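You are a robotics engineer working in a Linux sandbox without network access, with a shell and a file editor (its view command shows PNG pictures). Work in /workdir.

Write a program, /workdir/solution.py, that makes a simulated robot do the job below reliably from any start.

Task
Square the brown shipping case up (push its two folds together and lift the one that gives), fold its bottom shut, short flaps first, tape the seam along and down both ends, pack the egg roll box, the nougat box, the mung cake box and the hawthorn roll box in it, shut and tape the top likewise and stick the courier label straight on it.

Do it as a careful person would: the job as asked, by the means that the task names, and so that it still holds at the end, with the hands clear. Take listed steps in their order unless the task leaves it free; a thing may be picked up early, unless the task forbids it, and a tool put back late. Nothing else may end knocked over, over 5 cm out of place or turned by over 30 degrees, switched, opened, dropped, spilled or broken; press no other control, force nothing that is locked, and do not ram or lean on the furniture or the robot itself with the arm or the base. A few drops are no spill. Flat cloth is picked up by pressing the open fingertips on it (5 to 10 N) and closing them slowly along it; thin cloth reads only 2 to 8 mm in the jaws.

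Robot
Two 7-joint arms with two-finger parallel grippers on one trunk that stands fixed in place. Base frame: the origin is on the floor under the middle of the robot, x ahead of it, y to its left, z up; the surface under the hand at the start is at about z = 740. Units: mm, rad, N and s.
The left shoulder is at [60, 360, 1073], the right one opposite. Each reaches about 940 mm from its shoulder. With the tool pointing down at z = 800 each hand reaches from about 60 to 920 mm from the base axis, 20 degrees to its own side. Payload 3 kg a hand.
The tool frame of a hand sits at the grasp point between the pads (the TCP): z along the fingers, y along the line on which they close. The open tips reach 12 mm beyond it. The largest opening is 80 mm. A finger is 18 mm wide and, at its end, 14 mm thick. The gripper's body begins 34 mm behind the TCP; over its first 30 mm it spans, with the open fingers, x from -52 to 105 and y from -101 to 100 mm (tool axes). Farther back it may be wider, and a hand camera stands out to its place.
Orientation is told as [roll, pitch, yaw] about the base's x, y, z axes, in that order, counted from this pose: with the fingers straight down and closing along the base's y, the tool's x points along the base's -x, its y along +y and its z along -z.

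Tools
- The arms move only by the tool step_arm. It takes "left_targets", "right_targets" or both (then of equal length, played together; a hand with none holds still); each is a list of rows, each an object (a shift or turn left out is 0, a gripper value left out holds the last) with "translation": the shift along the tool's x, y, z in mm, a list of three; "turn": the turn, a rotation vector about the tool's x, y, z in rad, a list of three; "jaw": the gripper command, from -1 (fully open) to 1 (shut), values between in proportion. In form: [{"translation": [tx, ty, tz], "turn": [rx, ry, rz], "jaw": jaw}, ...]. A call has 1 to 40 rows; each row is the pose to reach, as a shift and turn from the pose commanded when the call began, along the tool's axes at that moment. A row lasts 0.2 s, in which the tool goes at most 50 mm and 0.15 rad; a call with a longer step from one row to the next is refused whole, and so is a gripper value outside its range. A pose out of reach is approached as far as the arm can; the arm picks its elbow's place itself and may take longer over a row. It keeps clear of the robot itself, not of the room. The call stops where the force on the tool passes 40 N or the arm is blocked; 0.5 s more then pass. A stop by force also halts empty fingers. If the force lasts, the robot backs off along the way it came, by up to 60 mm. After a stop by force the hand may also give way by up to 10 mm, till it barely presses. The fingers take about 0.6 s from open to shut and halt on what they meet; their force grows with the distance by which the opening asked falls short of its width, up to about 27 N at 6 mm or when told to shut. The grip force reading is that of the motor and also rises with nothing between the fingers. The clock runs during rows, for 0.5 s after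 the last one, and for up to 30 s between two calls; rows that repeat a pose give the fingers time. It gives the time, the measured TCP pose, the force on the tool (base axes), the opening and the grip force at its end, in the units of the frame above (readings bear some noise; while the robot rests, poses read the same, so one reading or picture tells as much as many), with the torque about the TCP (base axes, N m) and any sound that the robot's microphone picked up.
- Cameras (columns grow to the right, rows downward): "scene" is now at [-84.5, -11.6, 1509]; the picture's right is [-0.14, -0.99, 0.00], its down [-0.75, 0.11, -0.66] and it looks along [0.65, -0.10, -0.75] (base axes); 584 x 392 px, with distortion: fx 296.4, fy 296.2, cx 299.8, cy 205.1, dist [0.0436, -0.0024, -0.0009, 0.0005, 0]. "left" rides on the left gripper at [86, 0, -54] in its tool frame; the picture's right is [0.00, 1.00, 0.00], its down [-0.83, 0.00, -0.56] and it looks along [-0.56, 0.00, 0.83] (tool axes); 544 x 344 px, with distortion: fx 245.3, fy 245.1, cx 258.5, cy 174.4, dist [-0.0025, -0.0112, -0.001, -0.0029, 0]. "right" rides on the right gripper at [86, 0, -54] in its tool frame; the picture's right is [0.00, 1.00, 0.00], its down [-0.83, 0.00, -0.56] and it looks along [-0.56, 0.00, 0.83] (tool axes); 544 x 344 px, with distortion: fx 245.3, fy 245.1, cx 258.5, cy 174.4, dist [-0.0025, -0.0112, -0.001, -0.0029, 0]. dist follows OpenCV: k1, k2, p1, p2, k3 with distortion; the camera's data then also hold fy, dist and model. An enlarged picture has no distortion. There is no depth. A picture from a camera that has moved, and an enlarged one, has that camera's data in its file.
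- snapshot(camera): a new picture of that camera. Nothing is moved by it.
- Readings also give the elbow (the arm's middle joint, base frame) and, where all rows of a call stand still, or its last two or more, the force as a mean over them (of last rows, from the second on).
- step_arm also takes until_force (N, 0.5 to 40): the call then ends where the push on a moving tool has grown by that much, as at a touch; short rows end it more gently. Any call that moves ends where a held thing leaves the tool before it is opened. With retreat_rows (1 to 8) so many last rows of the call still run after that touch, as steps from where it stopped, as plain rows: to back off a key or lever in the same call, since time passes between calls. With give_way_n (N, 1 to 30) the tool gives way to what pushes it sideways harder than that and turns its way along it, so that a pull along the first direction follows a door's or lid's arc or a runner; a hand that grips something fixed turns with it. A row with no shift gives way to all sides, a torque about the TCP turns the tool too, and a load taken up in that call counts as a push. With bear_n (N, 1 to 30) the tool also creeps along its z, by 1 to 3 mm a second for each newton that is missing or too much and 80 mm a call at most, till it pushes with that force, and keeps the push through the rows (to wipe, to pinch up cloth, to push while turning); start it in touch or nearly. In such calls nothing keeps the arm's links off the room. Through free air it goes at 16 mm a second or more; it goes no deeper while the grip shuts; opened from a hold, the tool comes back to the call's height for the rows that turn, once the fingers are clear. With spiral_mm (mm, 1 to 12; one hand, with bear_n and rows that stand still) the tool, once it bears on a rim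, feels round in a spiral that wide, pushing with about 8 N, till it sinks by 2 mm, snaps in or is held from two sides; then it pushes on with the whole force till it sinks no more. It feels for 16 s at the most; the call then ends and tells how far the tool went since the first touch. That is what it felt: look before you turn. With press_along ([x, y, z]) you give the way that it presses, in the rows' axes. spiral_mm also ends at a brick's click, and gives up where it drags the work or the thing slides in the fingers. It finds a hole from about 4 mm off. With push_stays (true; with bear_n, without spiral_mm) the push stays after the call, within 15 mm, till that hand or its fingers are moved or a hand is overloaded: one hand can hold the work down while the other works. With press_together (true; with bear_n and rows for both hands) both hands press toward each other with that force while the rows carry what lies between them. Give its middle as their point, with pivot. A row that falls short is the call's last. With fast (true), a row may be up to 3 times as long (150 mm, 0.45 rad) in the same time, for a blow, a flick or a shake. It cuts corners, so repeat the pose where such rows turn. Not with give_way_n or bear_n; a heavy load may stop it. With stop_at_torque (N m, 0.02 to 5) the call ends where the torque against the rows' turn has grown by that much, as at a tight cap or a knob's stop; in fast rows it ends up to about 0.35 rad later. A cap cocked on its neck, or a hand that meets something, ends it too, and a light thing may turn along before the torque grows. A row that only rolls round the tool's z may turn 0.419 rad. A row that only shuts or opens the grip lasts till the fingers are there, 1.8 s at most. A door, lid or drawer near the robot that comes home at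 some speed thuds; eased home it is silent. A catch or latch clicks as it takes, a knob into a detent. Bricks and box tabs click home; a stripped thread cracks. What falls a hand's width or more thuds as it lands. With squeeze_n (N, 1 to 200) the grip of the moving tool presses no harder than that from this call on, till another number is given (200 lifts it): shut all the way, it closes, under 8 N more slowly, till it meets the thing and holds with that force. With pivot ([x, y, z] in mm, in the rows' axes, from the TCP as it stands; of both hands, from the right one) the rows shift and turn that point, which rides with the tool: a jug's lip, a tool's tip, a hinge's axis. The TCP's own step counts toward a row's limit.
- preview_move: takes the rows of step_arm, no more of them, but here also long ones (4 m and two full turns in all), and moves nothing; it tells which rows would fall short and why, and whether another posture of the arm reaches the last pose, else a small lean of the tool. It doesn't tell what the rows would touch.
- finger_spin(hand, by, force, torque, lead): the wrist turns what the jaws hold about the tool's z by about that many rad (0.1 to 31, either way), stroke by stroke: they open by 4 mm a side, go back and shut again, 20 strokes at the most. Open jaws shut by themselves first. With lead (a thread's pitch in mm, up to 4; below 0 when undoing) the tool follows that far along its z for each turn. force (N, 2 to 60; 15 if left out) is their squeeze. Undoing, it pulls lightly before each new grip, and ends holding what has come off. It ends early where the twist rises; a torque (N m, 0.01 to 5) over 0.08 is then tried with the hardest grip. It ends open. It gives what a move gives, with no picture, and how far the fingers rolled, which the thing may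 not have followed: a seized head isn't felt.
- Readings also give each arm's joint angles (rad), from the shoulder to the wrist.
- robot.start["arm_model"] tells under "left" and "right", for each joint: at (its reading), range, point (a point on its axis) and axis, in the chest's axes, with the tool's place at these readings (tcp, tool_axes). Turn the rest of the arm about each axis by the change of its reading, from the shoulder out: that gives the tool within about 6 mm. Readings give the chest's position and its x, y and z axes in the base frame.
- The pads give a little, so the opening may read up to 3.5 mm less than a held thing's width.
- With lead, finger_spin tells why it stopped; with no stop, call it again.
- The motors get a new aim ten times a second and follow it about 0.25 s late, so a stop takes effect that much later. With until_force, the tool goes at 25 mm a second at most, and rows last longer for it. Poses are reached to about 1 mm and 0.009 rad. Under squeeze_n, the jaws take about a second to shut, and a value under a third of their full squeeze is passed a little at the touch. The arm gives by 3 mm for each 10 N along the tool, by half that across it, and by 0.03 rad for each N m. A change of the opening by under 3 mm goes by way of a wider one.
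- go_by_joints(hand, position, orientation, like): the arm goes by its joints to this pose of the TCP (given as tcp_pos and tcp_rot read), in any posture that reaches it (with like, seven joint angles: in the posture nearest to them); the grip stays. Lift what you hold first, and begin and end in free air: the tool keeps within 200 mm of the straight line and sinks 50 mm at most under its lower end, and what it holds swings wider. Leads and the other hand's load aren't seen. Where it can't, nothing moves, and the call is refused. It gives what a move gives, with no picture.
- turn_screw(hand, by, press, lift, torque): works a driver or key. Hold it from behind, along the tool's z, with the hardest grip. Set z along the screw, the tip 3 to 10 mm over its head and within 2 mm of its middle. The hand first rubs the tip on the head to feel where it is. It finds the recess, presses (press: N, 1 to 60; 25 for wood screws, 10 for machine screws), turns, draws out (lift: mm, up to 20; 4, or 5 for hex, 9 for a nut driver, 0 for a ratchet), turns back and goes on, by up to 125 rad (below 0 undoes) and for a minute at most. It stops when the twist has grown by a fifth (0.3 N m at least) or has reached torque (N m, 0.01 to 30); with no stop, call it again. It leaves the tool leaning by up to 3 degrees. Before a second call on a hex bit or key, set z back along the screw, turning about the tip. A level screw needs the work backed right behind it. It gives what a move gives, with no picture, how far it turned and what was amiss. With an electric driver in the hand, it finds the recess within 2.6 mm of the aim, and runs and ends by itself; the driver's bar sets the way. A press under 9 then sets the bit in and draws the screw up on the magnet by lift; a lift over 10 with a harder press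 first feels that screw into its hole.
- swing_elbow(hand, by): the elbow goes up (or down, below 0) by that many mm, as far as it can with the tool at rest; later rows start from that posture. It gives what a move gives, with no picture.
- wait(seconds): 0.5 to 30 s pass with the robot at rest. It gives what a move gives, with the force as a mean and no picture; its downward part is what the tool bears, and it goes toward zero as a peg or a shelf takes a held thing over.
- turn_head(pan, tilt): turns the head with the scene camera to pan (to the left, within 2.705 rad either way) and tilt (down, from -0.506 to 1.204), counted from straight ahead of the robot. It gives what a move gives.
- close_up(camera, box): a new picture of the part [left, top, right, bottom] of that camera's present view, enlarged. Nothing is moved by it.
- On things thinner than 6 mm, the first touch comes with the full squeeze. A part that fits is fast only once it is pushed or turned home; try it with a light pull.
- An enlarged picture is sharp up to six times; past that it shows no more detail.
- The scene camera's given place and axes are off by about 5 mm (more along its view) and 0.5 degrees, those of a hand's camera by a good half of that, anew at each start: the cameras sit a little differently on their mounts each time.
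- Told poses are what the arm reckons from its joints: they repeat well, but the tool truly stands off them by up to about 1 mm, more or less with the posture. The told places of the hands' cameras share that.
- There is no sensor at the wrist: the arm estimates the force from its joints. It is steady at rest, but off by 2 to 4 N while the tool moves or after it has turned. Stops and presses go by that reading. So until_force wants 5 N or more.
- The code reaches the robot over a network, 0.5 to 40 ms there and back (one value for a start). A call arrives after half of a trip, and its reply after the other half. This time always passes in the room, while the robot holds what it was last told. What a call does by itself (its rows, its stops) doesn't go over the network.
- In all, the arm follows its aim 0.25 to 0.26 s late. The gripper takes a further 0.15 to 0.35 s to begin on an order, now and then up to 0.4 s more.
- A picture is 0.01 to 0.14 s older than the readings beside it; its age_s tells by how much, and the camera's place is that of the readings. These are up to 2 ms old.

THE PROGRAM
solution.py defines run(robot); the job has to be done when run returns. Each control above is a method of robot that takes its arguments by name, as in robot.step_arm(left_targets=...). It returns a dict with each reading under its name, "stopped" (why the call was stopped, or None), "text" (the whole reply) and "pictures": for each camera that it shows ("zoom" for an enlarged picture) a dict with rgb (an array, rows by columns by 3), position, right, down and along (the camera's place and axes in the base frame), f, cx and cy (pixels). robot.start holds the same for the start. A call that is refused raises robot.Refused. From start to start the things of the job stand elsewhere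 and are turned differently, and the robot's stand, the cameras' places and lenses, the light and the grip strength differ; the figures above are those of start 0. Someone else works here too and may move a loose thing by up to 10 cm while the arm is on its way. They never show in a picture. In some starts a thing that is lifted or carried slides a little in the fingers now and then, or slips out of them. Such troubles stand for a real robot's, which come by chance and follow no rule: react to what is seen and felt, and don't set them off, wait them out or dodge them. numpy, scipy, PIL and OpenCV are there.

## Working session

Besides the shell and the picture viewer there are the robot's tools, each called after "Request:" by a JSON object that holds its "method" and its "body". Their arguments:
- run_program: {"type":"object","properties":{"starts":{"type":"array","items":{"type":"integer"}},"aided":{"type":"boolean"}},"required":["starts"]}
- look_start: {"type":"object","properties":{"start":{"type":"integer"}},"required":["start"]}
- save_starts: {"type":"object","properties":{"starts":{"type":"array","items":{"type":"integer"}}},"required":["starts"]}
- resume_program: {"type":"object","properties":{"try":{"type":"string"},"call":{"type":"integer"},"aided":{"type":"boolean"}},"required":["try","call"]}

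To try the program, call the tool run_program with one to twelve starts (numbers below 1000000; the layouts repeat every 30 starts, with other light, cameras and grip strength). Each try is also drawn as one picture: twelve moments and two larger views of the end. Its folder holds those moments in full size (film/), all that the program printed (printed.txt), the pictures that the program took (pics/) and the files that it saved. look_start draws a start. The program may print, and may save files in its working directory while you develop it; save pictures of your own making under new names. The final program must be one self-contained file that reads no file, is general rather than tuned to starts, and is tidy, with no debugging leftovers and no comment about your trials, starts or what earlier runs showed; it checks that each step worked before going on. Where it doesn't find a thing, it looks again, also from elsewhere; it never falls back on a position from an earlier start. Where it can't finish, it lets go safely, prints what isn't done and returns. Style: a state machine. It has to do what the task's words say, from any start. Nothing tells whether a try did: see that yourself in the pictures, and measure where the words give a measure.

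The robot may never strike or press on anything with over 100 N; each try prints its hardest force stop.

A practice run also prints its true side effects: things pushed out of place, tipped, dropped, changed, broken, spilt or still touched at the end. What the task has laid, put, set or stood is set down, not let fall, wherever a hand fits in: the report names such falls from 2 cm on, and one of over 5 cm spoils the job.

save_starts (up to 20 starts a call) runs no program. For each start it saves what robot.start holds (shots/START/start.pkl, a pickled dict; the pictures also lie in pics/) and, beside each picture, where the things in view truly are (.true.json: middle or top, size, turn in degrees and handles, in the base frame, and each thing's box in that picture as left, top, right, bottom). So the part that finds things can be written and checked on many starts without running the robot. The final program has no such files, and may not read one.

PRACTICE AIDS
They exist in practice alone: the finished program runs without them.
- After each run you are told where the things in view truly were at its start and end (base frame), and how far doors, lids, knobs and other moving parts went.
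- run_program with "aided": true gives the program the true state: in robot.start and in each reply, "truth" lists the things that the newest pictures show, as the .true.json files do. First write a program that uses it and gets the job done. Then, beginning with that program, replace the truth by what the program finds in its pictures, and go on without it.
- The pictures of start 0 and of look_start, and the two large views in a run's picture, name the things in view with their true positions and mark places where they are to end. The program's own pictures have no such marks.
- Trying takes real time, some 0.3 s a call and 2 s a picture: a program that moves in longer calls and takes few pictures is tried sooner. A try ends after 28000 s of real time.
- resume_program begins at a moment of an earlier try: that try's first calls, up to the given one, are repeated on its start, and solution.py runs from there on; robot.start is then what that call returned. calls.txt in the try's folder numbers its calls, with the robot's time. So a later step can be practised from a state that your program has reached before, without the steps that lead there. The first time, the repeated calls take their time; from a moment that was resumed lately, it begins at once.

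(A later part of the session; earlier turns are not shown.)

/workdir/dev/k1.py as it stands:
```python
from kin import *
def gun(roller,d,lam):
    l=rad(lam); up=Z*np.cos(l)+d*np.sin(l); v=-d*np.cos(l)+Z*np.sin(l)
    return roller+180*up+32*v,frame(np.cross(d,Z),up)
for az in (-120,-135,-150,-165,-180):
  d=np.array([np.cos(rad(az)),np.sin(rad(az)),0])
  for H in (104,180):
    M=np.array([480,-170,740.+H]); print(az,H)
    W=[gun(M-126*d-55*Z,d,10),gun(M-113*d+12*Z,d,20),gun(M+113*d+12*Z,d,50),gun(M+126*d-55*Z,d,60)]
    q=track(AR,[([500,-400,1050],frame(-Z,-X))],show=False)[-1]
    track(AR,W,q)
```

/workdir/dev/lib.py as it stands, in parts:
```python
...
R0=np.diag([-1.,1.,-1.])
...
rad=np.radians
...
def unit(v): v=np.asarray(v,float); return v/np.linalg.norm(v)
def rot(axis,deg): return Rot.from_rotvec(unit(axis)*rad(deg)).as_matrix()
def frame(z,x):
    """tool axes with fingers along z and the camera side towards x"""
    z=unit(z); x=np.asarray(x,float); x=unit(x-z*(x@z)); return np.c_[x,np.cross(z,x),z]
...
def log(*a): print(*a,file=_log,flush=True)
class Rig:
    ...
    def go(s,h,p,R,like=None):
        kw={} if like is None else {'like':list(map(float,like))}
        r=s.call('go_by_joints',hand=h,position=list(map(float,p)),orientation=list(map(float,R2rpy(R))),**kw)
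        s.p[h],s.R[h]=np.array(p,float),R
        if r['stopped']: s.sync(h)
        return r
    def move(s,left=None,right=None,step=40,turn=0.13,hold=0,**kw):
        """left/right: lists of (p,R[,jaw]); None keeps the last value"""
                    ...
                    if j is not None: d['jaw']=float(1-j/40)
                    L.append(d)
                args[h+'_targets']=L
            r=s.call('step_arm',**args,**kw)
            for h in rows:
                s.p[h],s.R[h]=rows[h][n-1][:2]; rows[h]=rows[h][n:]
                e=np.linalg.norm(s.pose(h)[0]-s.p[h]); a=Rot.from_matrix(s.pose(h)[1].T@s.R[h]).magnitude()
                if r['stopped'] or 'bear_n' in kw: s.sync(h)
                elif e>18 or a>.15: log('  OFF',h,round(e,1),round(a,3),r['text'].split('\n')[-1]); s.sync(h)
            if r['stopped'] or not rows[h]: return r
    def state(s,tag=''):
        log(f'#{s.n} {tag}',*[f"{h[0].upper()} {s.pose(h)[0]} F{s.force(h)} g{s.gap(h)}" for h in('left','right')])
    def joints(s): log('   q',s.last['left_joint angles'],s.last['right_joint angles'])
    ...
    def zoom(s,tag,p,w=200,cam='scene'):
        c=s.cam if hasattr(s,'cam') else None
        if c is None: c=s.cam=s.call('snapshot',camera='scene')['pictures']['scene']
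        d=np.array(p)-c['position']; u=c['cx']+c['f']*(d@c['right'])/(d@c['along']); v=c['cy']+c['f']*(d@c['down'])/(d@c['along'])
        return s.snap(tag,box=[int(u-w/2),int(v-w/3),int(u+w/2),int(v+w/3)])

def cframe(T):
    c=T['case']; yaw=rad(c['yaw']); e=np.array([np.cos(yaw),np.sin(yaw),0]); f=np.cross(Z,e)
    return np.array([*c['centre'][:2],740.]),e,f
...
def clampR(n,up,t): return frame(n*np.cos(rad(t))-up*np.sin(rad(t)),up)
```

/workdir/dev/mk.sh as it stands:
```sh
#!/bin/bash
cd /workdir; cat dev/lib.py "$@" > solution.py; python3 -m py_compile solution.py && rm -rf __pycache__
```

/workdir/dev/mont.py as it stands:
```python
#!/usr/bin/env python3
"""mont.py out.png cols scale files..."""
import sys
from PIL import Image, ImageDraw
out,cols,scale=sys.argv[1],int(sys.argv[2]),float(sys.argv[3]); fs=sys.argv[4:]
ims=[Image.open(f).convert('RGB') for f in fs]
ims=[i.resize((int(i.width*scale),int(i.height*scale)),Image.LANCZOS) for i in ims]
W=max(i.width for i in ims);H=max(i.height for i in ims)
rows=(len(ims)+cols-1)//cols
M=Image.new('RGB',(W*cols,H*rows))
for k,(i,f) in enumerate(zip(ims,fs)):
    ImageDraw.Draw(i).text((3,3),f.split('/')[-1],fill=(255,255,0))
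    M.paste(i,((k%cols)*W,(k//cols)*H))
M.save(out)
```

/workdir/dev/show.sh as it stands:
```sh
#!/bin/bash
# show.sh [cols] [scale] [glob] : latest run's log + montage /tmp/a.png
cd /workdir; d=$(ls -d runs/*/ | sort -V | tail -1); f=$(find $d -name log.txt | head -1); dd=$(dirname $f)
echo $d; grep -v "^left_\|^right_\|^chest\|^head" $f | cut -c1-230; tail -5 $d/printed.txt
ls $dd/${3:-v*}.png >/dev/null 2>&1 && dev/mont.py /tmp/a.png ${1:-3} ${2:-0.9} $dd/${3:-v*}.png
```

Request:
{"method": "resume_program", "body": {"try": "020_start0", "call": 29, "aided": true}}

```text
start 0: the program ran to its end; ended at 100 s after 13 calls; force stops 2, the hardest at 51 N; side effects: none; picture: runs/021_start0/film.png
truly, at the start (base frame, mm): brown shipping case middle [445.0, -214.0, 742.0], turned -74.0 degrees; egg roll box middle [613.0, 237.0, 767.0], turned -82.0 degrees; brown shipping case inside top [402.0, -226.0, 818.0], turned -74.0 degrees; nougat box middle [530.0, 229.0, 763.0], turned -87.0 degrees; mung cake box middle [624.0, 119.0, 765.0], turned -88.0 degrees; hawthorn roll box middle [541.0, 111.0, 766.0], turned -83.0 degrees; courier label middle [695.0, -169.0, 815.0], turned -65.0 degrees; brown shipping case back wall middle [485.0, -358.0, 751.0], turned to 178.0 degrees (shut 90.0, open 0.0); brown shipping case back top flap middle [571.0, -334.0, 751.0], turned to 0.0 degrees (shut 90.0, open 0.0); brown shipping case back bottom flap middle [399.0, -382.0, 751.0], turned to 0.0 degrees (shut 90.0, open 0.0); green order tray middle [577.0, 174.0, 746.0], turned -175.0 degrees; brown shipping case front top flap middle [530.0, -190.0, 742.0], turned to 0.0 degrees (shut 90.0, open 0.0); brown shipping case left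 wall middle [435.0, -180.0, 748.0], turned to 2.0 degrees (shut 90.0, open 0.0); brown shipping case front bottom flap middle [359.0, -237.0, 742.0], turned to 0.0 degrees (shut 90.0, open 0.0); brown shipping case left top flap middle [517.0, -157.0, 748.0], turned to 0.0 degrees (shut 90.0, open 0.0); brown shipping case left bottom flap middle [354.0, -202.0, 748.0], turned to 0.0 degrees (shut 90.0, open 0.0)
truly, at the end (base frame, mm): brown shipping case middle [415.0, -167.0, 866.0], turned -88.0 degrees; egg roll box middle [613.0, 237.0, 767.0], turned -82.0 degrees; nougat box middle [530.0, 229.0, 763.0], turned -87.0 degrees; mung cake box middle [624.0, 119.0, 765.0], turned -88.0 degrees; hawthorn roll box middle [541.0, 111.0, 766.0], turned -83.0 degrees; courier label middle [695.0, -169.0, 815.0], turned -65.0 degrees; brown shipping case left bottom flap middle [488.0, -57.0, 951.0], turned to 0.0 degrees (shut 90.0, open 0.0); brown shipping case right bottom flap middle [496.0, -280.0, 951.0], turned to -0.0 degrees (shut 90.0, open 0.0); brown shipping case left wall middle [488.0, -57.0, 866.0], turned to 86.4 degrees (shut 90.0, open 0.0); brown shipping case right wall middle [496.0, -280.0, 866.0], turned to 86.4 degrees (shut 90.0, open 0.0); brown shipping case left top flap middle [488.0, -57.0, 782.0], turned to 0.0 degrees (shut 90.0, open 0.0); brown shipping case back bottom flap middle [569.0, -170.0, 955.0], turned to 0.0 degrees (shut 90.0, open 0.0); brown shipping case front bottom flap middle [415.0, -167.0, 955.0], turned to 0.2 degrees (shut 90.0, open 0.0); brown shipping case right top flap middle [496.0, -280.0, 782.0], turned to -0.0 degrees (shut 90.0, open 0.0); brown shipping case back wall middle [569.0, -170.0, 866.0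], turned to 93.6 degrees (shut 90.0, open 0.0); green order tray middle [577.0, 174.0, 746.0], turned -175.0 degrees
truly, parts that move: brown shipping case back wall turns from 90 (shut) to 0 (open) degrees: 178 at the start, 45 to 178 on the way, 93.6 at the end; brown shipping case back top flap turns from 90 (shut) to 0 (open) degrees: 0 at the start, 0 to 0 on the way, 0 at the end; brown shipping case back bottom flap turns from 90 (shut) to 0 (open) degrees: 0 at the start, 0 to 0 on the way, 0 at the end; brown shipping case front top flap turns from 90 (shut) to 0 (open) degrees: 0 at the start, 0 to 0.2 on the way, 0.2 at the end; brown shipping case left wall turns from 90 (shut) to 0 (open) degrees: 2 at the start, 2 to 135 on the way, 86.4 at the end; brown shipping case front bottom flap turns from 90 (shut) to 0 (open) degrees: 0 at the start, 0 to 0.2 on the way, 0.2 at the end; brown shipping case left top flap turns from 90 (shut) to 0 (open) degrees: 0 at the start, 0 to 0 on the way, 0 at the end; brown shipping case left bottom flap turns from 90 (shut) to 0 (open) degrees: 0 at the start, 0 to 0 on the way, 0 at the end
```

```bash
cd /workdir; dev/show.sh 3 0.9
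```

```text
runs/021_start0/
#3 s L [ 449.8  200.4 1000.4] F[ 1.4 -0.1  0.6] g40.0 R [ 477.5 -318.1  924. ] F[ 1.7 -1.5 -1.6] g79.9
     case [476.0, -247.0, 742.0] -88.0 0 bBf=0 btf=0 bw=93 fBf=0 ftf=0 lBf=0 lw=87 rBf=-0 rw=87
   q [0.592, 0.538, 0.126, 2.19, 2.11, 0.885, 0.346] [-0.297, 0.475, -0.197, 2.314, 1.011, 1.45, 0.272]
#7 clamp L [ 446.8 -123.6  831.8] F[-1.3 11.3  7.4] g22.0 R [ 454.8 -380.   832.7] F[ 3.7 -5.4 -2.5] g22.4
     case [477.0, -246.0, 742.0] -88.0 0 bBf=0 bw=93 fBf=0 lBf=0 ltf=0 lw=87 rBf=-0 rtf=-0 rw=87
#9 rolled L [499.6 -41.1 934. ] F[2.6 9.3 1.3] g22.0 R [ 509.1 -296.9  935.2] F[ 3.6 -4.1 -2.5] g22.4
     case [416.0, -167.0, 906.0] -88.0 88 bBf=0 bw=93 fBf=0 lBf=0 ltf=0 lw=87 rBf=-0 rtf=-0 rw=87
   q [0.279, 0.552, 0.122, 2.053, 1.566, 1.478, 2.072] [-0.154, 0.579, -0.136, 1.995, 1.0, 1.97, 1.995]
#11 down L [501.6 -41.7 890.7] F[2.5 9.8 3.4] g22.0 R [ 509.6 -297.5  892.8] F[ 3.3 -4.5  3.6] g22.3
     case [416.0, -167.0, 866.0] -88.0 90 bBf=0 bw=93 fBf=0 lBf=0 ltf=0 lw=87 rBf=-0 rtf=-0 rw=87
  OFF left 78.2 0.05 stops so far: 2, the hardest at 51 N
  OFF right 73.4 0.001 stops so far: 2, the hardest at 51 N
#13 free L [493.1  32.5 970.7] F[ 2.3 -1.2  0.2] g22.0 R [ 510.4 -372.5  975.5] F[ 4.6  7.7 -2.9] g22.4
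     case [415.0, -167.0, 866.0] -88.0 90 bBf=0 bw=94 fBf=0 lBf=0 ltf=0 lw=86 rBf=-0 rtf=-0 rw=86
case [415.0, -167.0, 866.0] None None [816.0, 917.0]
case inside [492.0, -164.0, 911.0] None None None
case left bottom flap [488.0, -57.0, 951.0] [488.0, -57.0, 913.0] [1.0, -0.03, 0.0] None
case right bottom flap [496.0, -280.0, 951.0] [496.0, -280.0, 913.0] [-1.0, 0.03, 0.0] None
case left wall [488.0, -57.0, 866.0] [563.0, -60.0, 866.0] [0.0, 0.0, 1.0] None
case right wall [496.0, -280.0, 866.0] [421.0, -277.0, 866.0] [0.0, 0.0, 1.0] None
case left top flap [488.0, -57.0, 782.0] [488.0, -57.0, 820.0] [-1.0, 0.03, 0.0] None
case back bottom flap [569.0, -170.0, 955.0] [569.0, -170.0, 917.0] [0.04, -1.0, 0.0] None
case front bottom flap [415.0, -167.0, 955.0] [415.0, -167.0, 917.0] [-0.04, 1.0, 0.0] None
case right top flap [496.0, -280.0, 782.0] [496.0, -280.0, 820.0] [1.0, -0.03, 0.0] None
case back wall [569.0, -170.0, 866.0] [571.0, -280.0, 866.0] [0.0, 0.0, 1.0] None
```

View /tmp/a.png

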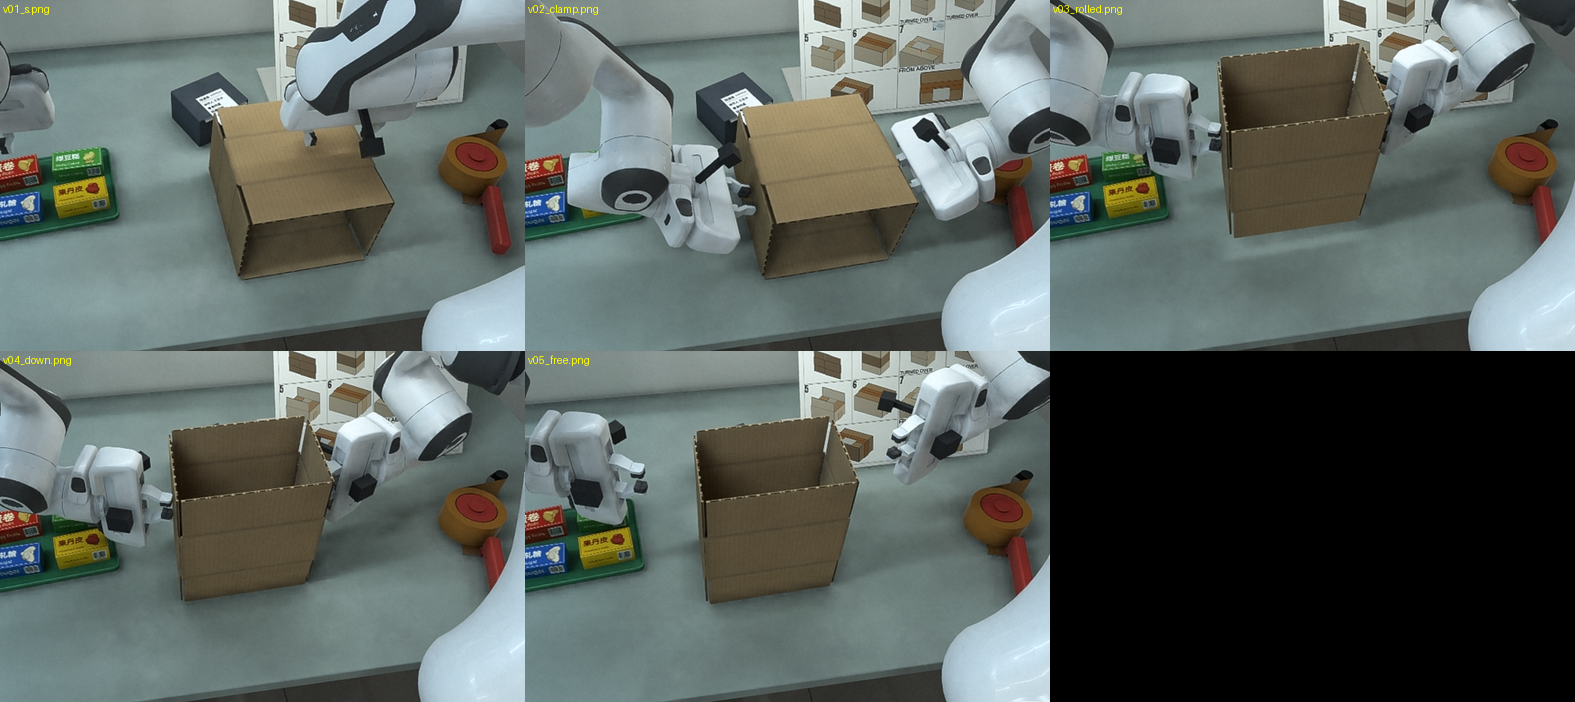

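```bash
cd /workdir; cp dev/e5.py dev/roll_v1.py
tail -5 runs/021_start0/calls.txt; cat runs/021_start0/printed.txt; ls runs/021_start0/film; grep -n "OFF" -B2 -A3 runs/021_start0/log.txt | head -20
```

```text
38 94.9 s close_up
39 97.0 s step_arm
40 97.1 s close_up
41 99.6 s step_arm
42 99.6 s close_up
00_0s.png
01_5s.png
02_14s.png
03_31s.png
04_37s.png
05_46s.png
06_51s.png
07_57s.png
08_81s.png
09_87s.png
10_95s.png
11_100s.png
9-#11 down L [501.6 -41.7 890.7] F[2.5 9.8 3.4] g22.0 R [ 509.6 -297.5  892.8] F[ 3.3 -4.5  3.6] g22.3
10-     case [416.0, -167.0, 866.0] -88.0 90 bBf=0 bw=93 fBf=0 lBf=0 ltf=0 lw=87 rBf=-0 rtf=-0 rw=87
11:  OFF left 78.2 0.05 stops so far: 2, the hardest at 51 N
12:  OFF right 73.4 0.001 stops so far: 2, the hardest at 51 N
13-#13 free L [493.1  32.5 970.7] F[ 2.3 -1.2  0.2] g22.0 R [ 510.4 -372.5  975.5] F[ 4.6  7.7 -2.9] g22.4
14-     case [415.0, -167.0, 866.0] -88.0 90 bBf=0 bw=94 fBf=0 lBf=0 ltf=0 lw=86 rBf=-0 rtf=-0 rw=86
15-case [415.0, -167.0, 866.0] None None [816.0, 917.0]
```

View /workdir/runs/021_start0/film.png

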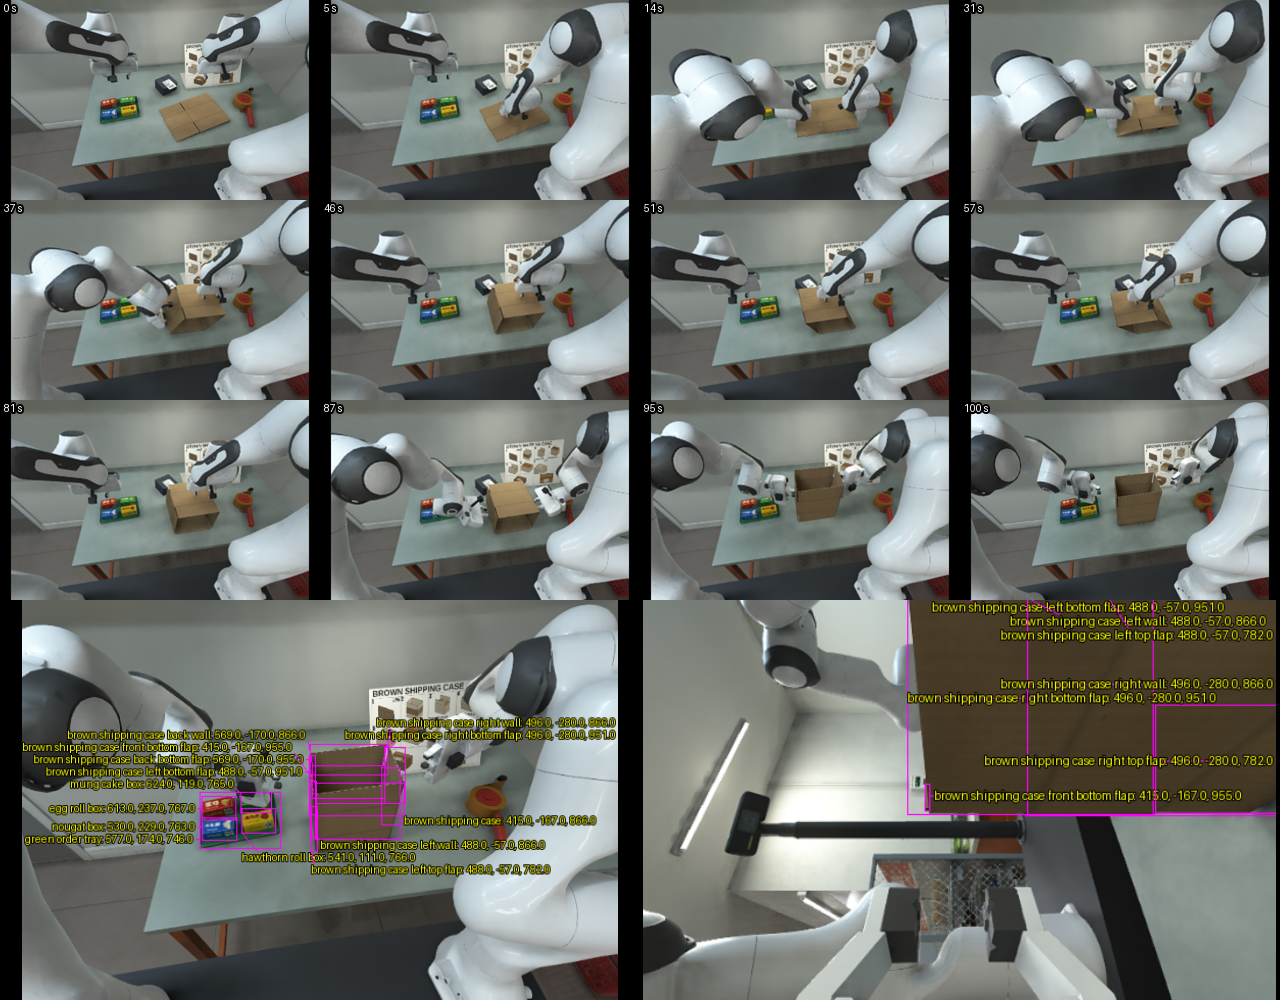

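```bash
cd /workdir
python3 - <<'E'
s=open('dev/lib.py').read()
s=s.replace("log('  OFF',h,round(e,1),round(a,3),r['text'].split('\\n')[-1])","log('  OFF',h,round(e,1),round(a,3),'|'.join(l for l in r['text'].split('\\n') if not l.startswith(('left_','right_','chest','head','time_s','stops so'))))")
s+='''
def azv(a): return np.array([np.cos(rad(a)),np.sin(rad(a)),0.])
def hinge_tool(hinge,out,ang,r,side,tl,press=0):
    """TCP and axes of a hand (camera outward, wrist leaning outward by tl) whose tips touch a flap at radius r.
    ang: flap angle, 0 upright, + inward. side: +1 on its outer face, -1 on its inner face"""
    d=Z*np.cos(rad(ang))-out*np.sin(rad(ang)); n=side*(out*np.cos(rad(ang))+Z*np.sin(rad(ang)))
    R=frame(-Z*np.cos(rad(tl))-out*np.sin(rad(tl)),out)
    c=hinge+d*r+n*((3.5 if side>0 else 0)-press)
    k=-8*np.clip((n@R[:,0])*4,-1,1)
    return c-R@[k,0,12],R
'''
open('dev/lib.py','w').write(s)
E
cat > dev/e5.py <<'E'
def run(robot):
    g=Rig(robot); V=[470,-200,850]
    T=g.zoom('s',V,300)
    O,e,f=cframe(T); th=T['case left wall']['now']
    M=O+78*Z+75*np.cos(rad(th))*e
    c=35*Z-22*f
    def hands(M,Q,half,gap=None):
        out={}
        for h,n in(('left',e),('right',-e)):
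            R=Q@clampR(n,unit(Z-f),22); out[h]=(M+Q@(c-n*half)-R@[8,0,12],R,gap)
        return out
    def mv(L,**kw):
        W=[hands(*a) for a in L]; return g.move(left=[w['left'] for w in W],right=[w['right'] for w in W],**kw)
    I=np.eye(3)
    g.move(right=(g.p['right']+80*Z+100*e,None,30))
    mv([(M+150*Z,I,190,30),(M,I,135)]); g.joints()
    mv([(M,I,108)],step=5,hold=3); g.zoom('clamp',V,300)
    M1=np.array([460,-165,740+170.]); yaw=-120-T['case']['yaw']
    mv([(M+30*Z,I,108)]+[(M+30*Z+(M1-M-30*Z)*min(1,a/45),rot(Z,yaw*a/90)@rot(-e,a),108) for a in range(15,91,15)],step=20,turn=.1,hold=2); g.state('rolled'); g.joints()
    M2=np.array([460,-165,740+126.]); Q=rot(Z,yaw)@rot(-e,90)
    mv([(M2+5*Z,Q,108),(M2,Q,108)],step=10,hold=2); g.zoom('down',V,300); g.joints()
    mv([(M2,Q,118),(M2,Q,150),(M2+150*Z,Q,170)],step=20); g.joints()
    a=azv(-120); b=np.cross(Z,a); H=np.array([460,-165,917.])
    def pair(u,half,z,L,**kw):
        W={h:[hinge_tool(H+s*u*half+z*Z,s*u,*w[:5])+tuple(w[5:]) for w in L] for h,s in(('left',-1),('right',1))}
        return g.move(**W,**kw)
    for h,s,like in(('left',-1,[.6,.3,.2,2.1,0,1,0]),('right',1,[.3,.3,0,2.1,0,1,-2])):
        p,R=hinge_tool(H+s*b*75,s*b,0,130,-1,12,-10); g.go(h,p,R,like)
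    g.joints(); T=g.zoom('ready',V,300)
    pair(b,75,0,[(0,110,-1,12,-10,40),(0,52,-1,12,-10)]+[(-t,52,-1,12,0) for t in range(0,91,10)],step=15,hold=2); g.zoom('out90',V,300)
    pair(b,75,0,[(-t,52,-1,12,0) for t in range(80,9,-10)],step=15,hold=2); g.zoom('back',V,300)
    pair(b,75,0,[(-t,52,-1,12,0) for t in range(20,121,10)],step=15,hold=2); g.zoom('out120',V,300)
    pair(b,75,0,[(-t,52,-1,12,0) for t in range(110,19,-10)],step=15,hold=2); g.zoom('back',V,300)
E
dev/mk.sh dev/e5.py
```

```text
(no output)
```

Request:
{"method": "resume_program", "body": {"try": "020_start0", "call": 29, "aided": true}}

```text
start 0: the program crashed; ended at 81 s after 12 calls; force stops 0; side effects: none; picture: runs/022_start0/film.png
truly, at the start (base frame, mm): brown shipping case middle [445.0, -214.0, 742.0], turned -74.0 degrees; egg roll box middle [613.0, 237.0, 767.0], turned -82.0 degrees; brown shipping case inside top [402.0, -226.0, 818.0], turned -74.0 degrees; nougat box middle [530.0, 229.0, 763.0], turned -87.0 degrees; mung cake box middle [624.0, 119.0, 765.0], turned -88.0 degrees; hawthorn roll box middle [541.0, 111.0, 766.0], turned -83.0 degrees; courier label middle [695.0, -169.0, 815.0], turned -65.0 degrees; brown shipping case back wall middle [485.0, -358.0, 751.0], turned to 178.0 degrees (shut 90.0, open 0.0); brown shipping case back top flap middle [571.0, -334.0, 751.0], turned to 0.0 degrees (shut 90.0, open 0.0); brown shipping case back bottom flap middle [399.0, -382.0, 751.0], turned to 0.0 degrees (shut 90.0, open 0.0); green order tray middle [577.0, 174.0, 746.0], turned -175.0 degrees; brown shipping case front top flap middle [530.0, -190.0, 742.0], turned to 0.0 degrees (shut 90.0, open 0.0); brown shipping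 case left wall middle [435.0, -180.0, 748.0], turned to 2.0 degrees (shut 90.0, open 0.0); brown shipping case front bottom flap middle [359.0, -237.0, 742.0], turned to 0.0 degrees (shut 90.0, open 0.0); brown shipping case left top flap middle [517.0, -157.0, 748.0], turned to 0.0 degrees (shut 90.0, open 0.0); brown shipping case left bottom flap middle [354.0, -202.0, 748.0], turned to 0.0 degrees (shut 90.0, open 0.0)
truly, at the end (base frame, mm): brown shipping case middle [364.0, -139.0, 866.0], turned -117.0 degrees; egg roll box middle [613.0, 237.0, 767.0], turned -82.0 degrees; brown shipping case inside top [433.0, -174.0, 911.0], turned -117.0 degrees; nougat box middle [530.0, 229.0, 763.0], turned -87.0 degrees; mung cake box middle [624.0, 119.0, 765.0], turned -88.0 degrees; hawthorn roll box middle [541.0, 111.0, 766.0], turned -83.0 degrees; courier label middle [695.0, -169.0, 815.0], turned -65.0 degrees; brown shipping case right bottom flap middle [375.0, -286.0, 951.0], turned to -0.0 degrees (shut 90.0, open 0.0); brown shipping case front bottom flap middle [364.0, -139.0, 955.0], turned to 0.2 degrees (shut 90.0, open 0.0); brown shipping case left bottom flap middle [475.0, -87.0, 951.0], turned to 1.5 degrees (shut 90.0, open 0.0); brown shipping case back bottom flap middle [486.0, -233.0, 955.0], turned to 0.0 degrees (shut 90.0, open 0.0); brown shipping case right wall middle [375.0, -286.0, 866.0], turned to 78.7 degrees (shut 90.0, open 0.0); brown shipping case left wall middle [475.0, -86.0, 866.0], turned to 78.7 degrees (shut 90.0, open 0.0); brown shipping case back wall middle [486.0, -233.0, 866.0], turned to 101.3 degrees (shut 90.0, open 0.0); brown shipping case right top flap middle [375.0, -286.0, 782.0], turned to -0.0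 degrees (shut 90.0, open 0.0); brown shipping case front top flap middle [365.0, -140.0, 778.0], turned to 1.7 degrees (shut 90.0, open 0.0)
truly, parts that move: brown shipping case back wall turns from 90 (shut) to 0 (open) degrees: 178 at the start, 90.1 to 178 on the way, 101.3 at the end; brown shipping case back top flap turns from 90 (shut) to 0 (open) degrees: 0 at the start, 0 to 0.5 on the way, 0.5 at the end; brown shipping case back bottom flap turns from 90 (shut) to 0 (open) degrees: 0 at the start, 0 to 0 on the way, 0 at the end; brown shipping case front top flap turns from 90 (shut) to 0 (open) degrees: 0 at the start, 0 to 1.7 on the way, 1.7 at the end; brown shipping case left wall turns from 90 (shut) to 0 (open) degrees: 2 at the start, 2 to 89.9 on the way, 78.7 at the end; brown shipping case front bottom flap turns from 90 (shut) to 0 (open) degrees: 0 at the start, 0 to 0.2 on the way, 0.2 at the end; brown shipping case left top flap turns from 90 (shut) to 0 (open) degrees: 0 at the start, 0 to 0 on the way, 0 at the end; brown shipping case left bottom flap turns from 90 (shut) to 0 (open) degrees: 0 at the start, 0 to 1.5 on the way, 1.5 at the end
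Traceback (most recent call last):
  File "solution.py", line 147, in run
    p,R=hinge_tool(H+s*b*75,s*b,0,130,-1,12,-10); g.go(h,p,R,like)
                                                  ~~~~^^^^^^^^^^^^
  File "solution.py", line 39, in go
    r=s.call('go_by_joints',hand=h,position=list(map(float,p)),orientation=list(map(float,R2rpy(R))),**kw)
  File "solution.py", line 31, in call
    r=getattr(s.r,name)(**kw); s.n+=1
Refused: it found no way there; nothing moved
```

```bash
cd /workdir; dev/show.sh 3 0.9
```

```text
runs/022_start0/
#2 s L [ 449.8  200.4 1000.4] F[1.2 1.1 1.4] g40.0 R [ 477.5 -318.1  924. ] F[ 2.2 -2.  -1.6] g79.9
     case [476.0, -247.0, 742.0] -88.0 0 bBf=0 btf=0 bw=93 fBf=0 ftf=0 lw=87 rBf=-0 rtf=-0 rw=87
   q [0.735, 0.48, 0.019, 2.283, 2.55, 0.977, -0.618] [-0.239, 0.431, -0.309, 2.426, 1.269, 1.511, -0.569]
#6 clamp L [ 452.3 -122.9  850.6] F[-3.8 13.9  7.9] g29.8 R [ 460.3 -379.1  850.8] F[  4.1 -10.6  -3.1] g30.7
     case [476.0, -249.0, 742.0] -88.0 0 bBf=0 btf=0 bw=91 lBf=0 ltf=0 lw=89 rBf=-0 rtf=-0 rw=89
#7 rolled L [553.7 -70.2 929.1] F[7.8 9.7 0.5] g30.0 R [ 425.4 -291.4  929.5] F[-1.9 -3.7 -3.5] g30.5
   q [0.457, 0.827, -0.056, 1.442, 1.152, 1.698, 1.613] [-0.089, 0.007, -0.23, 2.752, 1.405, 1.347, 1.213]
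#9 down L [553.9 -69.9 885.3] F[7.7 8.7 0.7] g30.0 R [ 426.6 -291.7  886.7] F[-4.1 -4.2 -0.5] g30.4
     case [396.0, -126.0, 867.0] -120.0 90 bBf=0 btf=0 bw=90 lBf=0 ltf=0 lw=90 rBf=-0 rtf=-0 rw=90
   q [0.452, 0.909, -0.047, 1.407, 1.148, 1.674, 1.571] [-0.091, 0.169, -0.222, 2.707, 1.452, 1.365, 1.093]
   q [0.382, 0.695, -0.084, 1.401, 1.126, 1.854, 1.728] [-0.218, -0.377, -0.312, 2.805, 1.124, 1.449, 1.527]
           ~~~~~~~~~~~~^^
Refused: it found no way there; nothing moved
```

View /tmp/a.png

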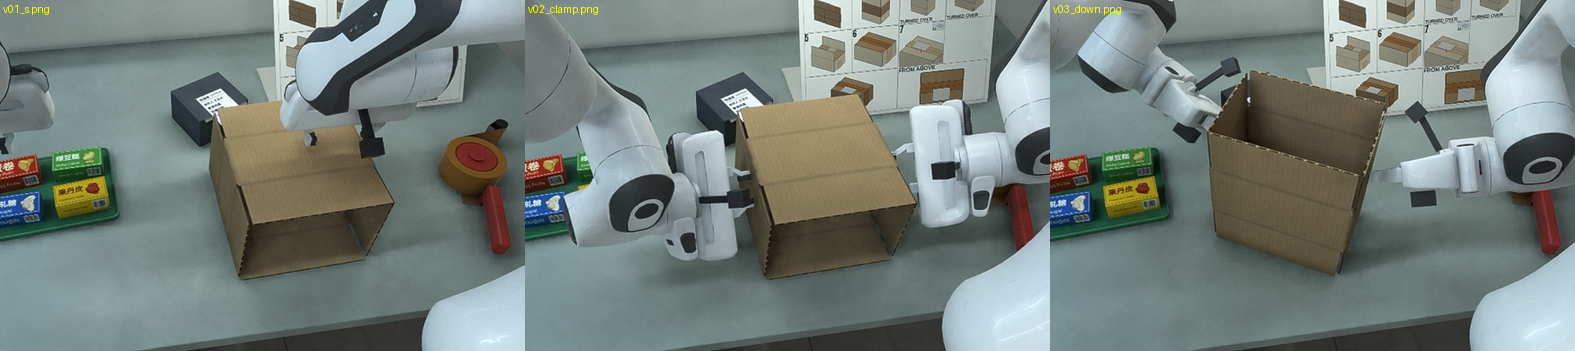

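```bash
cd /workdir; cp dev/e5.py dev/roll_v2.py; cat runs/022_start0/calls.txt | tail -14
cat >> dev/lib.py <<'E'
YAW0={'right':-110,'left':-270}
def split(h,R):
    z=R[:,2]; ax=np.cross(-Z,z); s=np.linalg.norm(ax); tv=ax/max(s,1e-9)*np.arctan2(s,-z[2])
    x=(Rot.from_rotvec(-tv).as_matrix()@R)[:,0]
    return np.r_[tv,(np.degrees(np.arctan2(-x[1],-x[0]))-YAW0[h])%360+YAW0[h]]
def join(w): return Rot.from_rotvec(w[:3]).as_matrix()@rot(Z,w[3])@R0
def travel(s,n=8,**W):
    """each hand goes through its (p,R[,gap]) waypoints, turning the way round that its wrist allows"""
    out={}
    N=max(len(w) for w in W.values())
    for h,w in W.items():
        p,c=s.p[h],split(h,s.R[h]); out[h]=[]
        for t in w+[(None,None)]*(N-len(w)):
            q=p if t[0] is None else np.array(t[0],float); d=c if t[1] is None else split(h,t[1])
            out[h].append((p,c,q,d,t[2:])); p,c=q,d
    rows={h:[] for h in W}
    for i in range(N):
        n=1+int(max(max(np.linalg.norm(o[i][2]-o[i][0])/42,(np.linalg.norm(o[i][3][:3]-o[i][1][:3])+abs(rad(o[i][3][3]-o[i][1][3])))/.135) for o in out.values()))
        for h in W:
            p,c,q,d,j=out[h][i]; rows[h]+=[(p+(q-p)*k/n,join(c+(d-c)*k/n))+j for k in range(1,n+1)]
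    return s.move(**rows,step=49,turn=.148)
Rig.travel=travel
E
cat > dev/e6.py <<'E'
def run(robot):
    g=Rig(robot); V=[470,-200,850]
    a=azv(-120); b=np.cross(Z,a); H=np.array([460,-165,917.])
    g.move(left=[(g.p['left']-5*a,None),(g.p['left']-60*a,None)],right=[(g.p['right']+5*a,None),(g.p['right']+50*a,None)],step=10); g.zoom('rel',V,300)
    def pair(u,half,z,L,**kw):
        W={h:[hinge_tool(H+s*u*half+z*Z,s*u,*w[:5])+tuple(w[5:]) for w in L] for h,s in(('left',-1),('right',1))}
        return g.move(**W,**kw)
    W={}
    for h,s in(('left',-1),('right',1)):
        p,R=hinge_tool(H+s*b*75,s*b,0,130,-1,12,-10); W[h]=[(g.p[h]+100*Z+s*30*b,None),(p+s*60*b+30*Z,R,40),(p,R)]
    g.travel(**W)
    g.joints(); T=g.zoom('ready',V,300)
    pair(b,75,0,[(0,110,-1,12,-10,40),(0,52,-1,12,-10)]+[(-t,52,-1,12,0) for t in range(0,91,10)],step=15,hold=2); g.zoom('out90',V,300)
    pair(b,75,0,[(-t,52,-1,12,0) for t in range(80,9,-10)],step=15,hold=2); g.zoom('back',V,300)
    pair(b,75,0,[(-t,52,-1,12,0) for t in range(20,121,10)],step=15,hold=2); g.zoom('out120',V,300)
    pair(b,75,0,[(-t,52,-1,12,0) for t in range(110,19,-10)],step=15,hold=2); g.zoom('back',V,300); g.joints()
E
dev/mk.sh dev/e6.py
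```

```text
27 56.6 s step_arm
28 56.6 s close_up
29 60.9 s step_arm
30 61.0 s snapshot
31 61.0 s close_up
32 62.6 s step_arm
33 66.5 s step_arm
34 68.9 s step_arm
35 68.9 s close_up
36 74.0 s step_arm
37 76.0 s step_arm
38 76.0 s close_up
39 79.0 s step_arm
40 81.4 s go_by_joints
```

Request:
{"method": "resume_program", "body": {"try": "022_start0", "call": 38, "aided": true}}

```text
start 0: the program crashed; ended at 81 s after 5 calls; force stops 0; side effects: none; picture: runs/023_start0/film.png
truly, at the start (base frame, mm): brown shipping case middle [445.0, -214.0, 742.0], turned -74.0 degrees; egg roll box middle [613.0, 237.0, 767.0], turned -82.0 degrees; brown shipping case inside top [402.0, -226.0, 818.0], turned -74.0 degrees; nougat box middle [530.0, 229.0, 763.0], turned -87.0 degrees; mung cake box middle [624.0, 119.0, 765.0], turned -88.0 degrees; hawthorn roll box middle [541.0, 111.0, 766.0], turned -83.0 degrees; courier label middle [695.0, -169.0, 815.0], turned -65.0 degrees; brown shipping case back wall middle [485.0, -358.0, 751.0], turned to 178.0 degrees (shut 90.0, open 0.0); brown shipping case back top flap middle [571.0, -334.0, 751.0], turned to 0.0 degrees (shut 90.0, open 0.0); brown shipping case back bottom flap middle [399.0, -382.0, 751.0], turned to 0.0 degrees (shut 90.0, open 0.0); green order tray middle [577.0, 174.0, 746.0], turned -175.0 degrees; brown shipping case front top flap middle [530.0, -190.0, 742.0], turned to 0.0 degrees (shut 90.0, open 0.0); brown shipping case left wall middle [435.0, -180.0, 748.0], turned to 2.0 degrees (shut 90.0, open 0.0); brown shipping case front bottom flap middle [359.0, -237.0, 742.0], turned to 0.0 degrees (shut 90.0, open 0.0); brown shipping case left top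 flap middle [517.0, -157.0, 748.0], turned to 0.0 degrees (shut 90.0, open 0.0); brown shipping case left bottom flap middle [354.0, -202.0, 748.0], turned to 0.0 degrees (shut 90.0, open 0.0)
truly, at the end (base frame, mm): brown shipping case middle [395.0, -126.0, 866.0], turned -120.0 degrees; egg roll box middle [613.0, 237.0, 767.0], turned -82.0 degrees; nougat box middle [530.0, 229.0, 763.0], turned -87.0 degrees; mung cake box middle [624.0, 119.0, 765.0], turned -88.0 degrees; hawthorn roll box middle [541.0, 111.0, 766.0], turned -83.0 degrees; courier label middle [695.0, -169.0, 815.0], turned -65.0 degrees; brown shipping case left bottom flap middle [518.0, -68.0, 951.0], turned to 0.0 degrees (shut 90.0, open 0.0); brown shipping case right bottom flap middle [405.0, -261.0, 951.0], turned to -0.0 degrees (shut 90.0, open 0.0); brown shipping case left wall middle [518.0, -68.0, 866.0], turned to 89.5 degrees (shut 90.0, open 0.0); brown shipping case back bottom flap middle [528.0, -204.0, 955.0], turned to 0.0 degrees (shut 90.0, open 0.0); brown shipping case right wall middle [406.0, -261.0, 866.0], turned to 89.5 degrees (shut 90.0, open 0.0); brown shipping case front bottom flap middle [395.0, -126.0, 955.0], turned to 0.2 degrees (shut 90.0, open 0.0); brown shipping case back wall middle [528.0, -204.0, 866.0], turned to 90.5 degrees (shut 90.0, open 0.0); brown shipping case left top flap middle [518.0, -68.0, 782.0], turned to 0.0 degrees (shut 90.0, open 0.0); brown shipping case right top flap middle [405.0, -261.0, 782.0], turned to -0.0 degrees (shut 90.0, open 0.0); brown shipping case back top flap middle [528.0, -204.0, 778.0], turned to 0.3 degrees (shut 90.0, open 0.0)
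truly, parts that move: brown shipping case back wall turns from 90 (shut) to 0 (open) degrees: 178 at the start, 90.1 to 178 on the way, 90.5 at the end; brown shipping case back top flap turns from 90 (shut) to 0 (open) degrees: 0 at the start, 0 to 0.5 on the way, 0.3 at the end; brown shipping case back bottom flap turns from 90 (shut) to 0 (open) degrees: 0 at the start, 0 to 0 on the way, 0 at the end; brown shipping case front top flap turns from 90 (shut) to 0 (open) degrees: 0 at the start, 0 to 0.2 on the way, 0.2 at the end; brown shipping case left wall turns from 90 (shut) to 0 (open) degrees: 2 at the start, 2 to 89.9 on the way, 89.5 at the end; brown shipping case front bottom flap turns from 90 (shut) to 0 (open) degrees: 0 at the start, 0 to 0.2 on the way, 0.2 at the end; brown shipping case left top flap turns from 90 (shut) to 0 (open) degrees: 0 at the start, 0 to 0 on the way, 0 at the end; brown shipping case left bottom flap turns from 90 (shut) to 0 (open) degrees: 0 at the start, 0 to 0 on the way, 0 at the end
Traceback (most recent call last):
  File "solution.py", line 152, in run
    g.travel(**W)
    ~~~~~~~~^^^^^
  File "solution.py", line 140, in travel
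    return s.move(**rows,step=49,turn=.148)
           ~~~~~~^^^^^^^^^^^^^^^^^^^^^^^^^^
  File "solution.py", line 72, in move
    r=s.call('step_arm',**args,**kw)
  File "solution.py", line 31, in call
    r=getattr(s.r,name)(**kw); s.n+=1
Refused: row 1 steps farther than a row can; nothing moved
```

```bash
cd /workdir; dev/show.sh 3 0.9
```

```text
runs/023_start0/
#3 rel L [580.2 -23.8 886. ] F[ 2.1 -0.9 -0.3] g30.0 R [ 402.6 -330.1  886. ] F[ 3.4  4.7 -3.7] g30.4
     case [395.0, -126.0, 866.0] -120.0 90 bBf=0 btf=0 bw=90 fBf=0 lBf=0 ltf=0 lw=90 rBf=-0 rtf=-0 rw=90
  OFF left 125.3 2.196 left hand out of reach, approached as far as the arm can: row 10 (row 10: joint 7 at its end (1 is at the shoulder); short by 6.0 mm and 0.122 rad)|left joints allow a turn about the tool's z of: [5.76, 0.0]
  OFF right 102.2 0.846 left hand out of reach, approached as far as the arm can: row 10 (row 10: joint 7 at its end (1 is at the shoulder); short by 6.0 mm and 0.122 rad)|left joints allow a turn about the tool's z of: [5.76, 0.0
           ~~~~~~~~~~~~^^
Refused: row 1 steps farther than a row can; nothing moved
```

View /tmp/a.png

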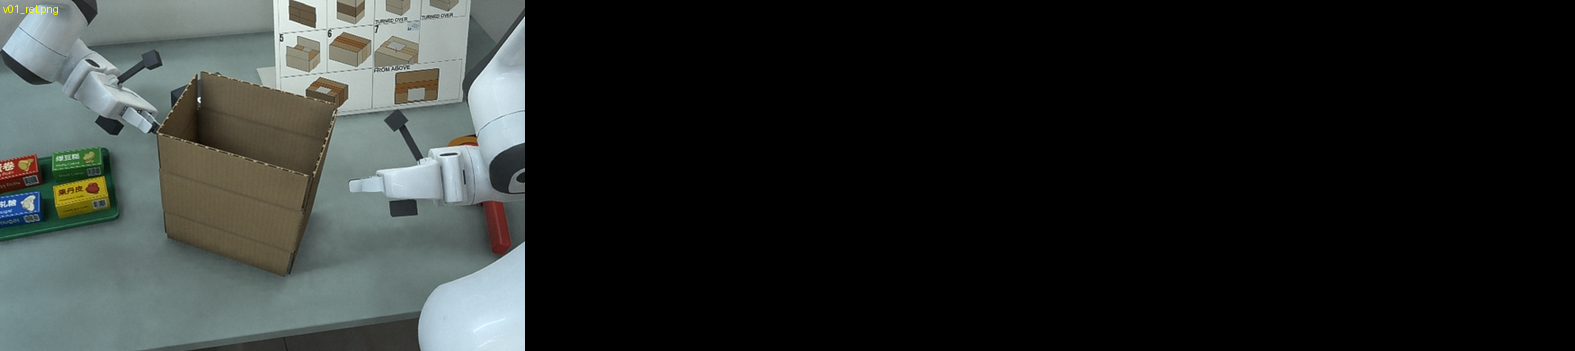

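```bash
cd /workdir; python3 - <<'E'
s=open('dev/lib.py').read()
s=s.replace("""def split(h,R):
""","""def split(h,R,near=None):
    y0=YAW0[h] if near is None else near-180
""").replace("-YAW0[h])%360+YAW0[h]]","-y0)%360+y0]")
s=s.replace("p,c=s.p[h],split(h,s.R[h]); out[h]=[]","""sg=1 if h=='left' else -1
        p=s.p[h]; c=split(h,s.R[h],np.degrees(np.arctan2(p[1]-sg*360,p[0]-60)+sg*s.last[h+'_joint angles'][6])); out[h]=[]""")
s=s.replace("d=c if t[1] is None else split(h,t[1])","d=c if t[1] is None else split(h,t[1],(near or {}).get(h))").replace("def travel(s,n=8,**W)","def travel(s,near=None,**W)")
s=s.replace("            if r['stopped'] or not rows[h]: return r","            if r['stopped'] or not rows[h] or 'out of reach' in r['text']: return r")
s=s.replace("elif e>18 or a>.15:","elif e>18 or a>.15 or 'out of reach' in r['text']:")
open('dev/lib.py','w').write(s)
E
dev/mk.sh dev/e6.py
```

```text
(no output)
```

Request:
{"method": "resume_program", "body": {"try": "022_start0", "call": 38, "aided": true}}

```text
start 0: the program ran to its end; ended at 105 s after 14 calls; force stops 0; side effects: none; picture: runs/024_start0/film.png
truly, at the start (base frame, mm): brown shipping case middle [445.0, -214.0, 742.0], turned -74.0 degrees; egg roll box middle [613.0, 237.0, 767.0], turned -82.0 degrees; brown shipping case inside top [402.0, -226.0, 818.0], turned -74.0 degrees; nougat box middle [530.0, 229.0, 763.0], turned -87.0 degrees; mung cake box middle [624.0, 119.0, 765.0], turned -88.0 degrees; hawthorn roll box middle [541.0, 111.0, 766.0], turned -83.0 degrees; courier label middle [695.0, -169.0, 815.0], turned -65.0 degrees; brown shipping case back wall middle [485.0, -358.0, 751.0], turned to 178.0 degrees (shut 90.0, open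 0.0); brown shipping case back top flap middle [571.0, -334.0, 751.0], turned to 0.0 degrees (shut 90.0, open 0.0); brown shipping case back bottom flap middle [399.0, -382.0, 751.0], turned to 0.0 degrees (shut 90.0, open 0.0); green order tray middle [577.0, 174.0, 746.0], turned -175.0 degrees; brown shipping case front top flap middle [530.0, -190.0, 742.0], turned to 0.0 degrees (shut 90.0, open 0.0); brown shipping case left wall middle [435.0, -180.0, 748.0], turned to 2.0 degrees (shut 90.0, open 0.0); brown shipping case front bottom flap middle [359.0, -237.0, 742.0], turned to 0.0 degrees (shut 90.0, open 0.0); brown shipping case left top flap middle [517.0, -157.0, 748.0], turned to 0.0 degrees (shut 90.0, open 0.0); brown shipping case left bottom flap middle [354.0, -202.0, 748.0], turned to 0.0 degrees (shut 90.0, open 0.0)
truly, at the end (base frame, mm): brown shipping case middle [392.0, -124.0, 866.0], turned -120.0 degrees; egg roll box middle [613.0, 237.0, 767.0], turned -82.0 degrees; brown shipping case inside top [459.0, -162.0, 911.0], turned -120.0 degrees; nougat box middle [530.0, 229.0, 763.0], turned -87.0 degrees; mung cake box middle [624.0, 119.0, 765.0], turned -88.0 degrees; hawthorn roll box middle [541.0, 111.0, 766.0], turned -83.0 degrees; brown shipping case back bottom flap middle [553.0, -221.0, 934.0], turned to -63.8 degrees (shut 90.0, open 0.0); brown shipping case front bottom flap middle [363.0, -107.0, 934.0], turned to -63.6 degrees (shut 90.0, open 0.0); brown shipping case back wall middle [523.0, -204.0, 866.0], turned to 91.7 degrees (shut 90.0, open 0.0); brown shipping case right bottom flap middle [402.0, -261.0, 951.0], turned to -0.0 degrees (shut 90.0, open 0.0); brown shipping case left bottom flap middle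 [514.0, -67.0, 951.0], turned to 0.0 degrees (shut 90.0, open 0.0); brown shipping case right wall middle [402.0, -261.0, 866.0], turned to 88.3 degrees (shut 90.0, open 0.0); brown shipping case left wall middle [514.0, -67.0, 866.0], turned to 88.3 degrees (shut 90.0, open 0.0); brown shipping case back top flap middle [523.0, -204.0, 778.0], turned to 0.4 degrees (shut 90.0, open 0.0); brown shipping case front top flap middle [393.0, -124.0, 778.0], turned to 0.4 degrees (shut 90.0, open 0.0); brown shipping case left top flap middle [514.0, -67.0, 782.0], turned to 0.0 degrees (shut 90.0, open 0.0)
truly, parts that move: brown shipping case back wall turns from 90 (shut) to 0 (open) degrees: 178 at the start, 90.1 to 178 on the way, 91.7 at the end; brown shipping case back top flap turns from 90 (shut) to 0 (open) degrees: 0 at the start, 0 to 1.2 on the way, 0.4 at the end; brown shipping case back bottom flap turns from 90 (shut) to 0 (open) degrees: 0 at the start, -121.6 to 0 on the way, -63.8 at the end; brown shipping case front top flap turns from 90 (shut) to 0 (open) degrees: 0 at the start, -0.4 to 1.7 on the way, 0.4 at the end; brown shipping case left wall turns from 90 (shut) to 0 (open) degrees: 2 at the start, 2 to 89.9 on the way, 88.3 at the end; brown shipping case front bottom flap turns from 90 (shut) to 0 (open) degrees: 0 at the start, -121.3 to 0.2 on the way, -63.6 at the end; brown shipping case left top flap turns from 90 (shut) to 0 (open) degrees: 0 at the start, 0 to 0 on the way, 0 at the end; brown shipping case left bottom flap turns from 90 (shut) to 0 (open) degrees: 0 at the start, 0 to 0 on the way, 0 at the end
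```

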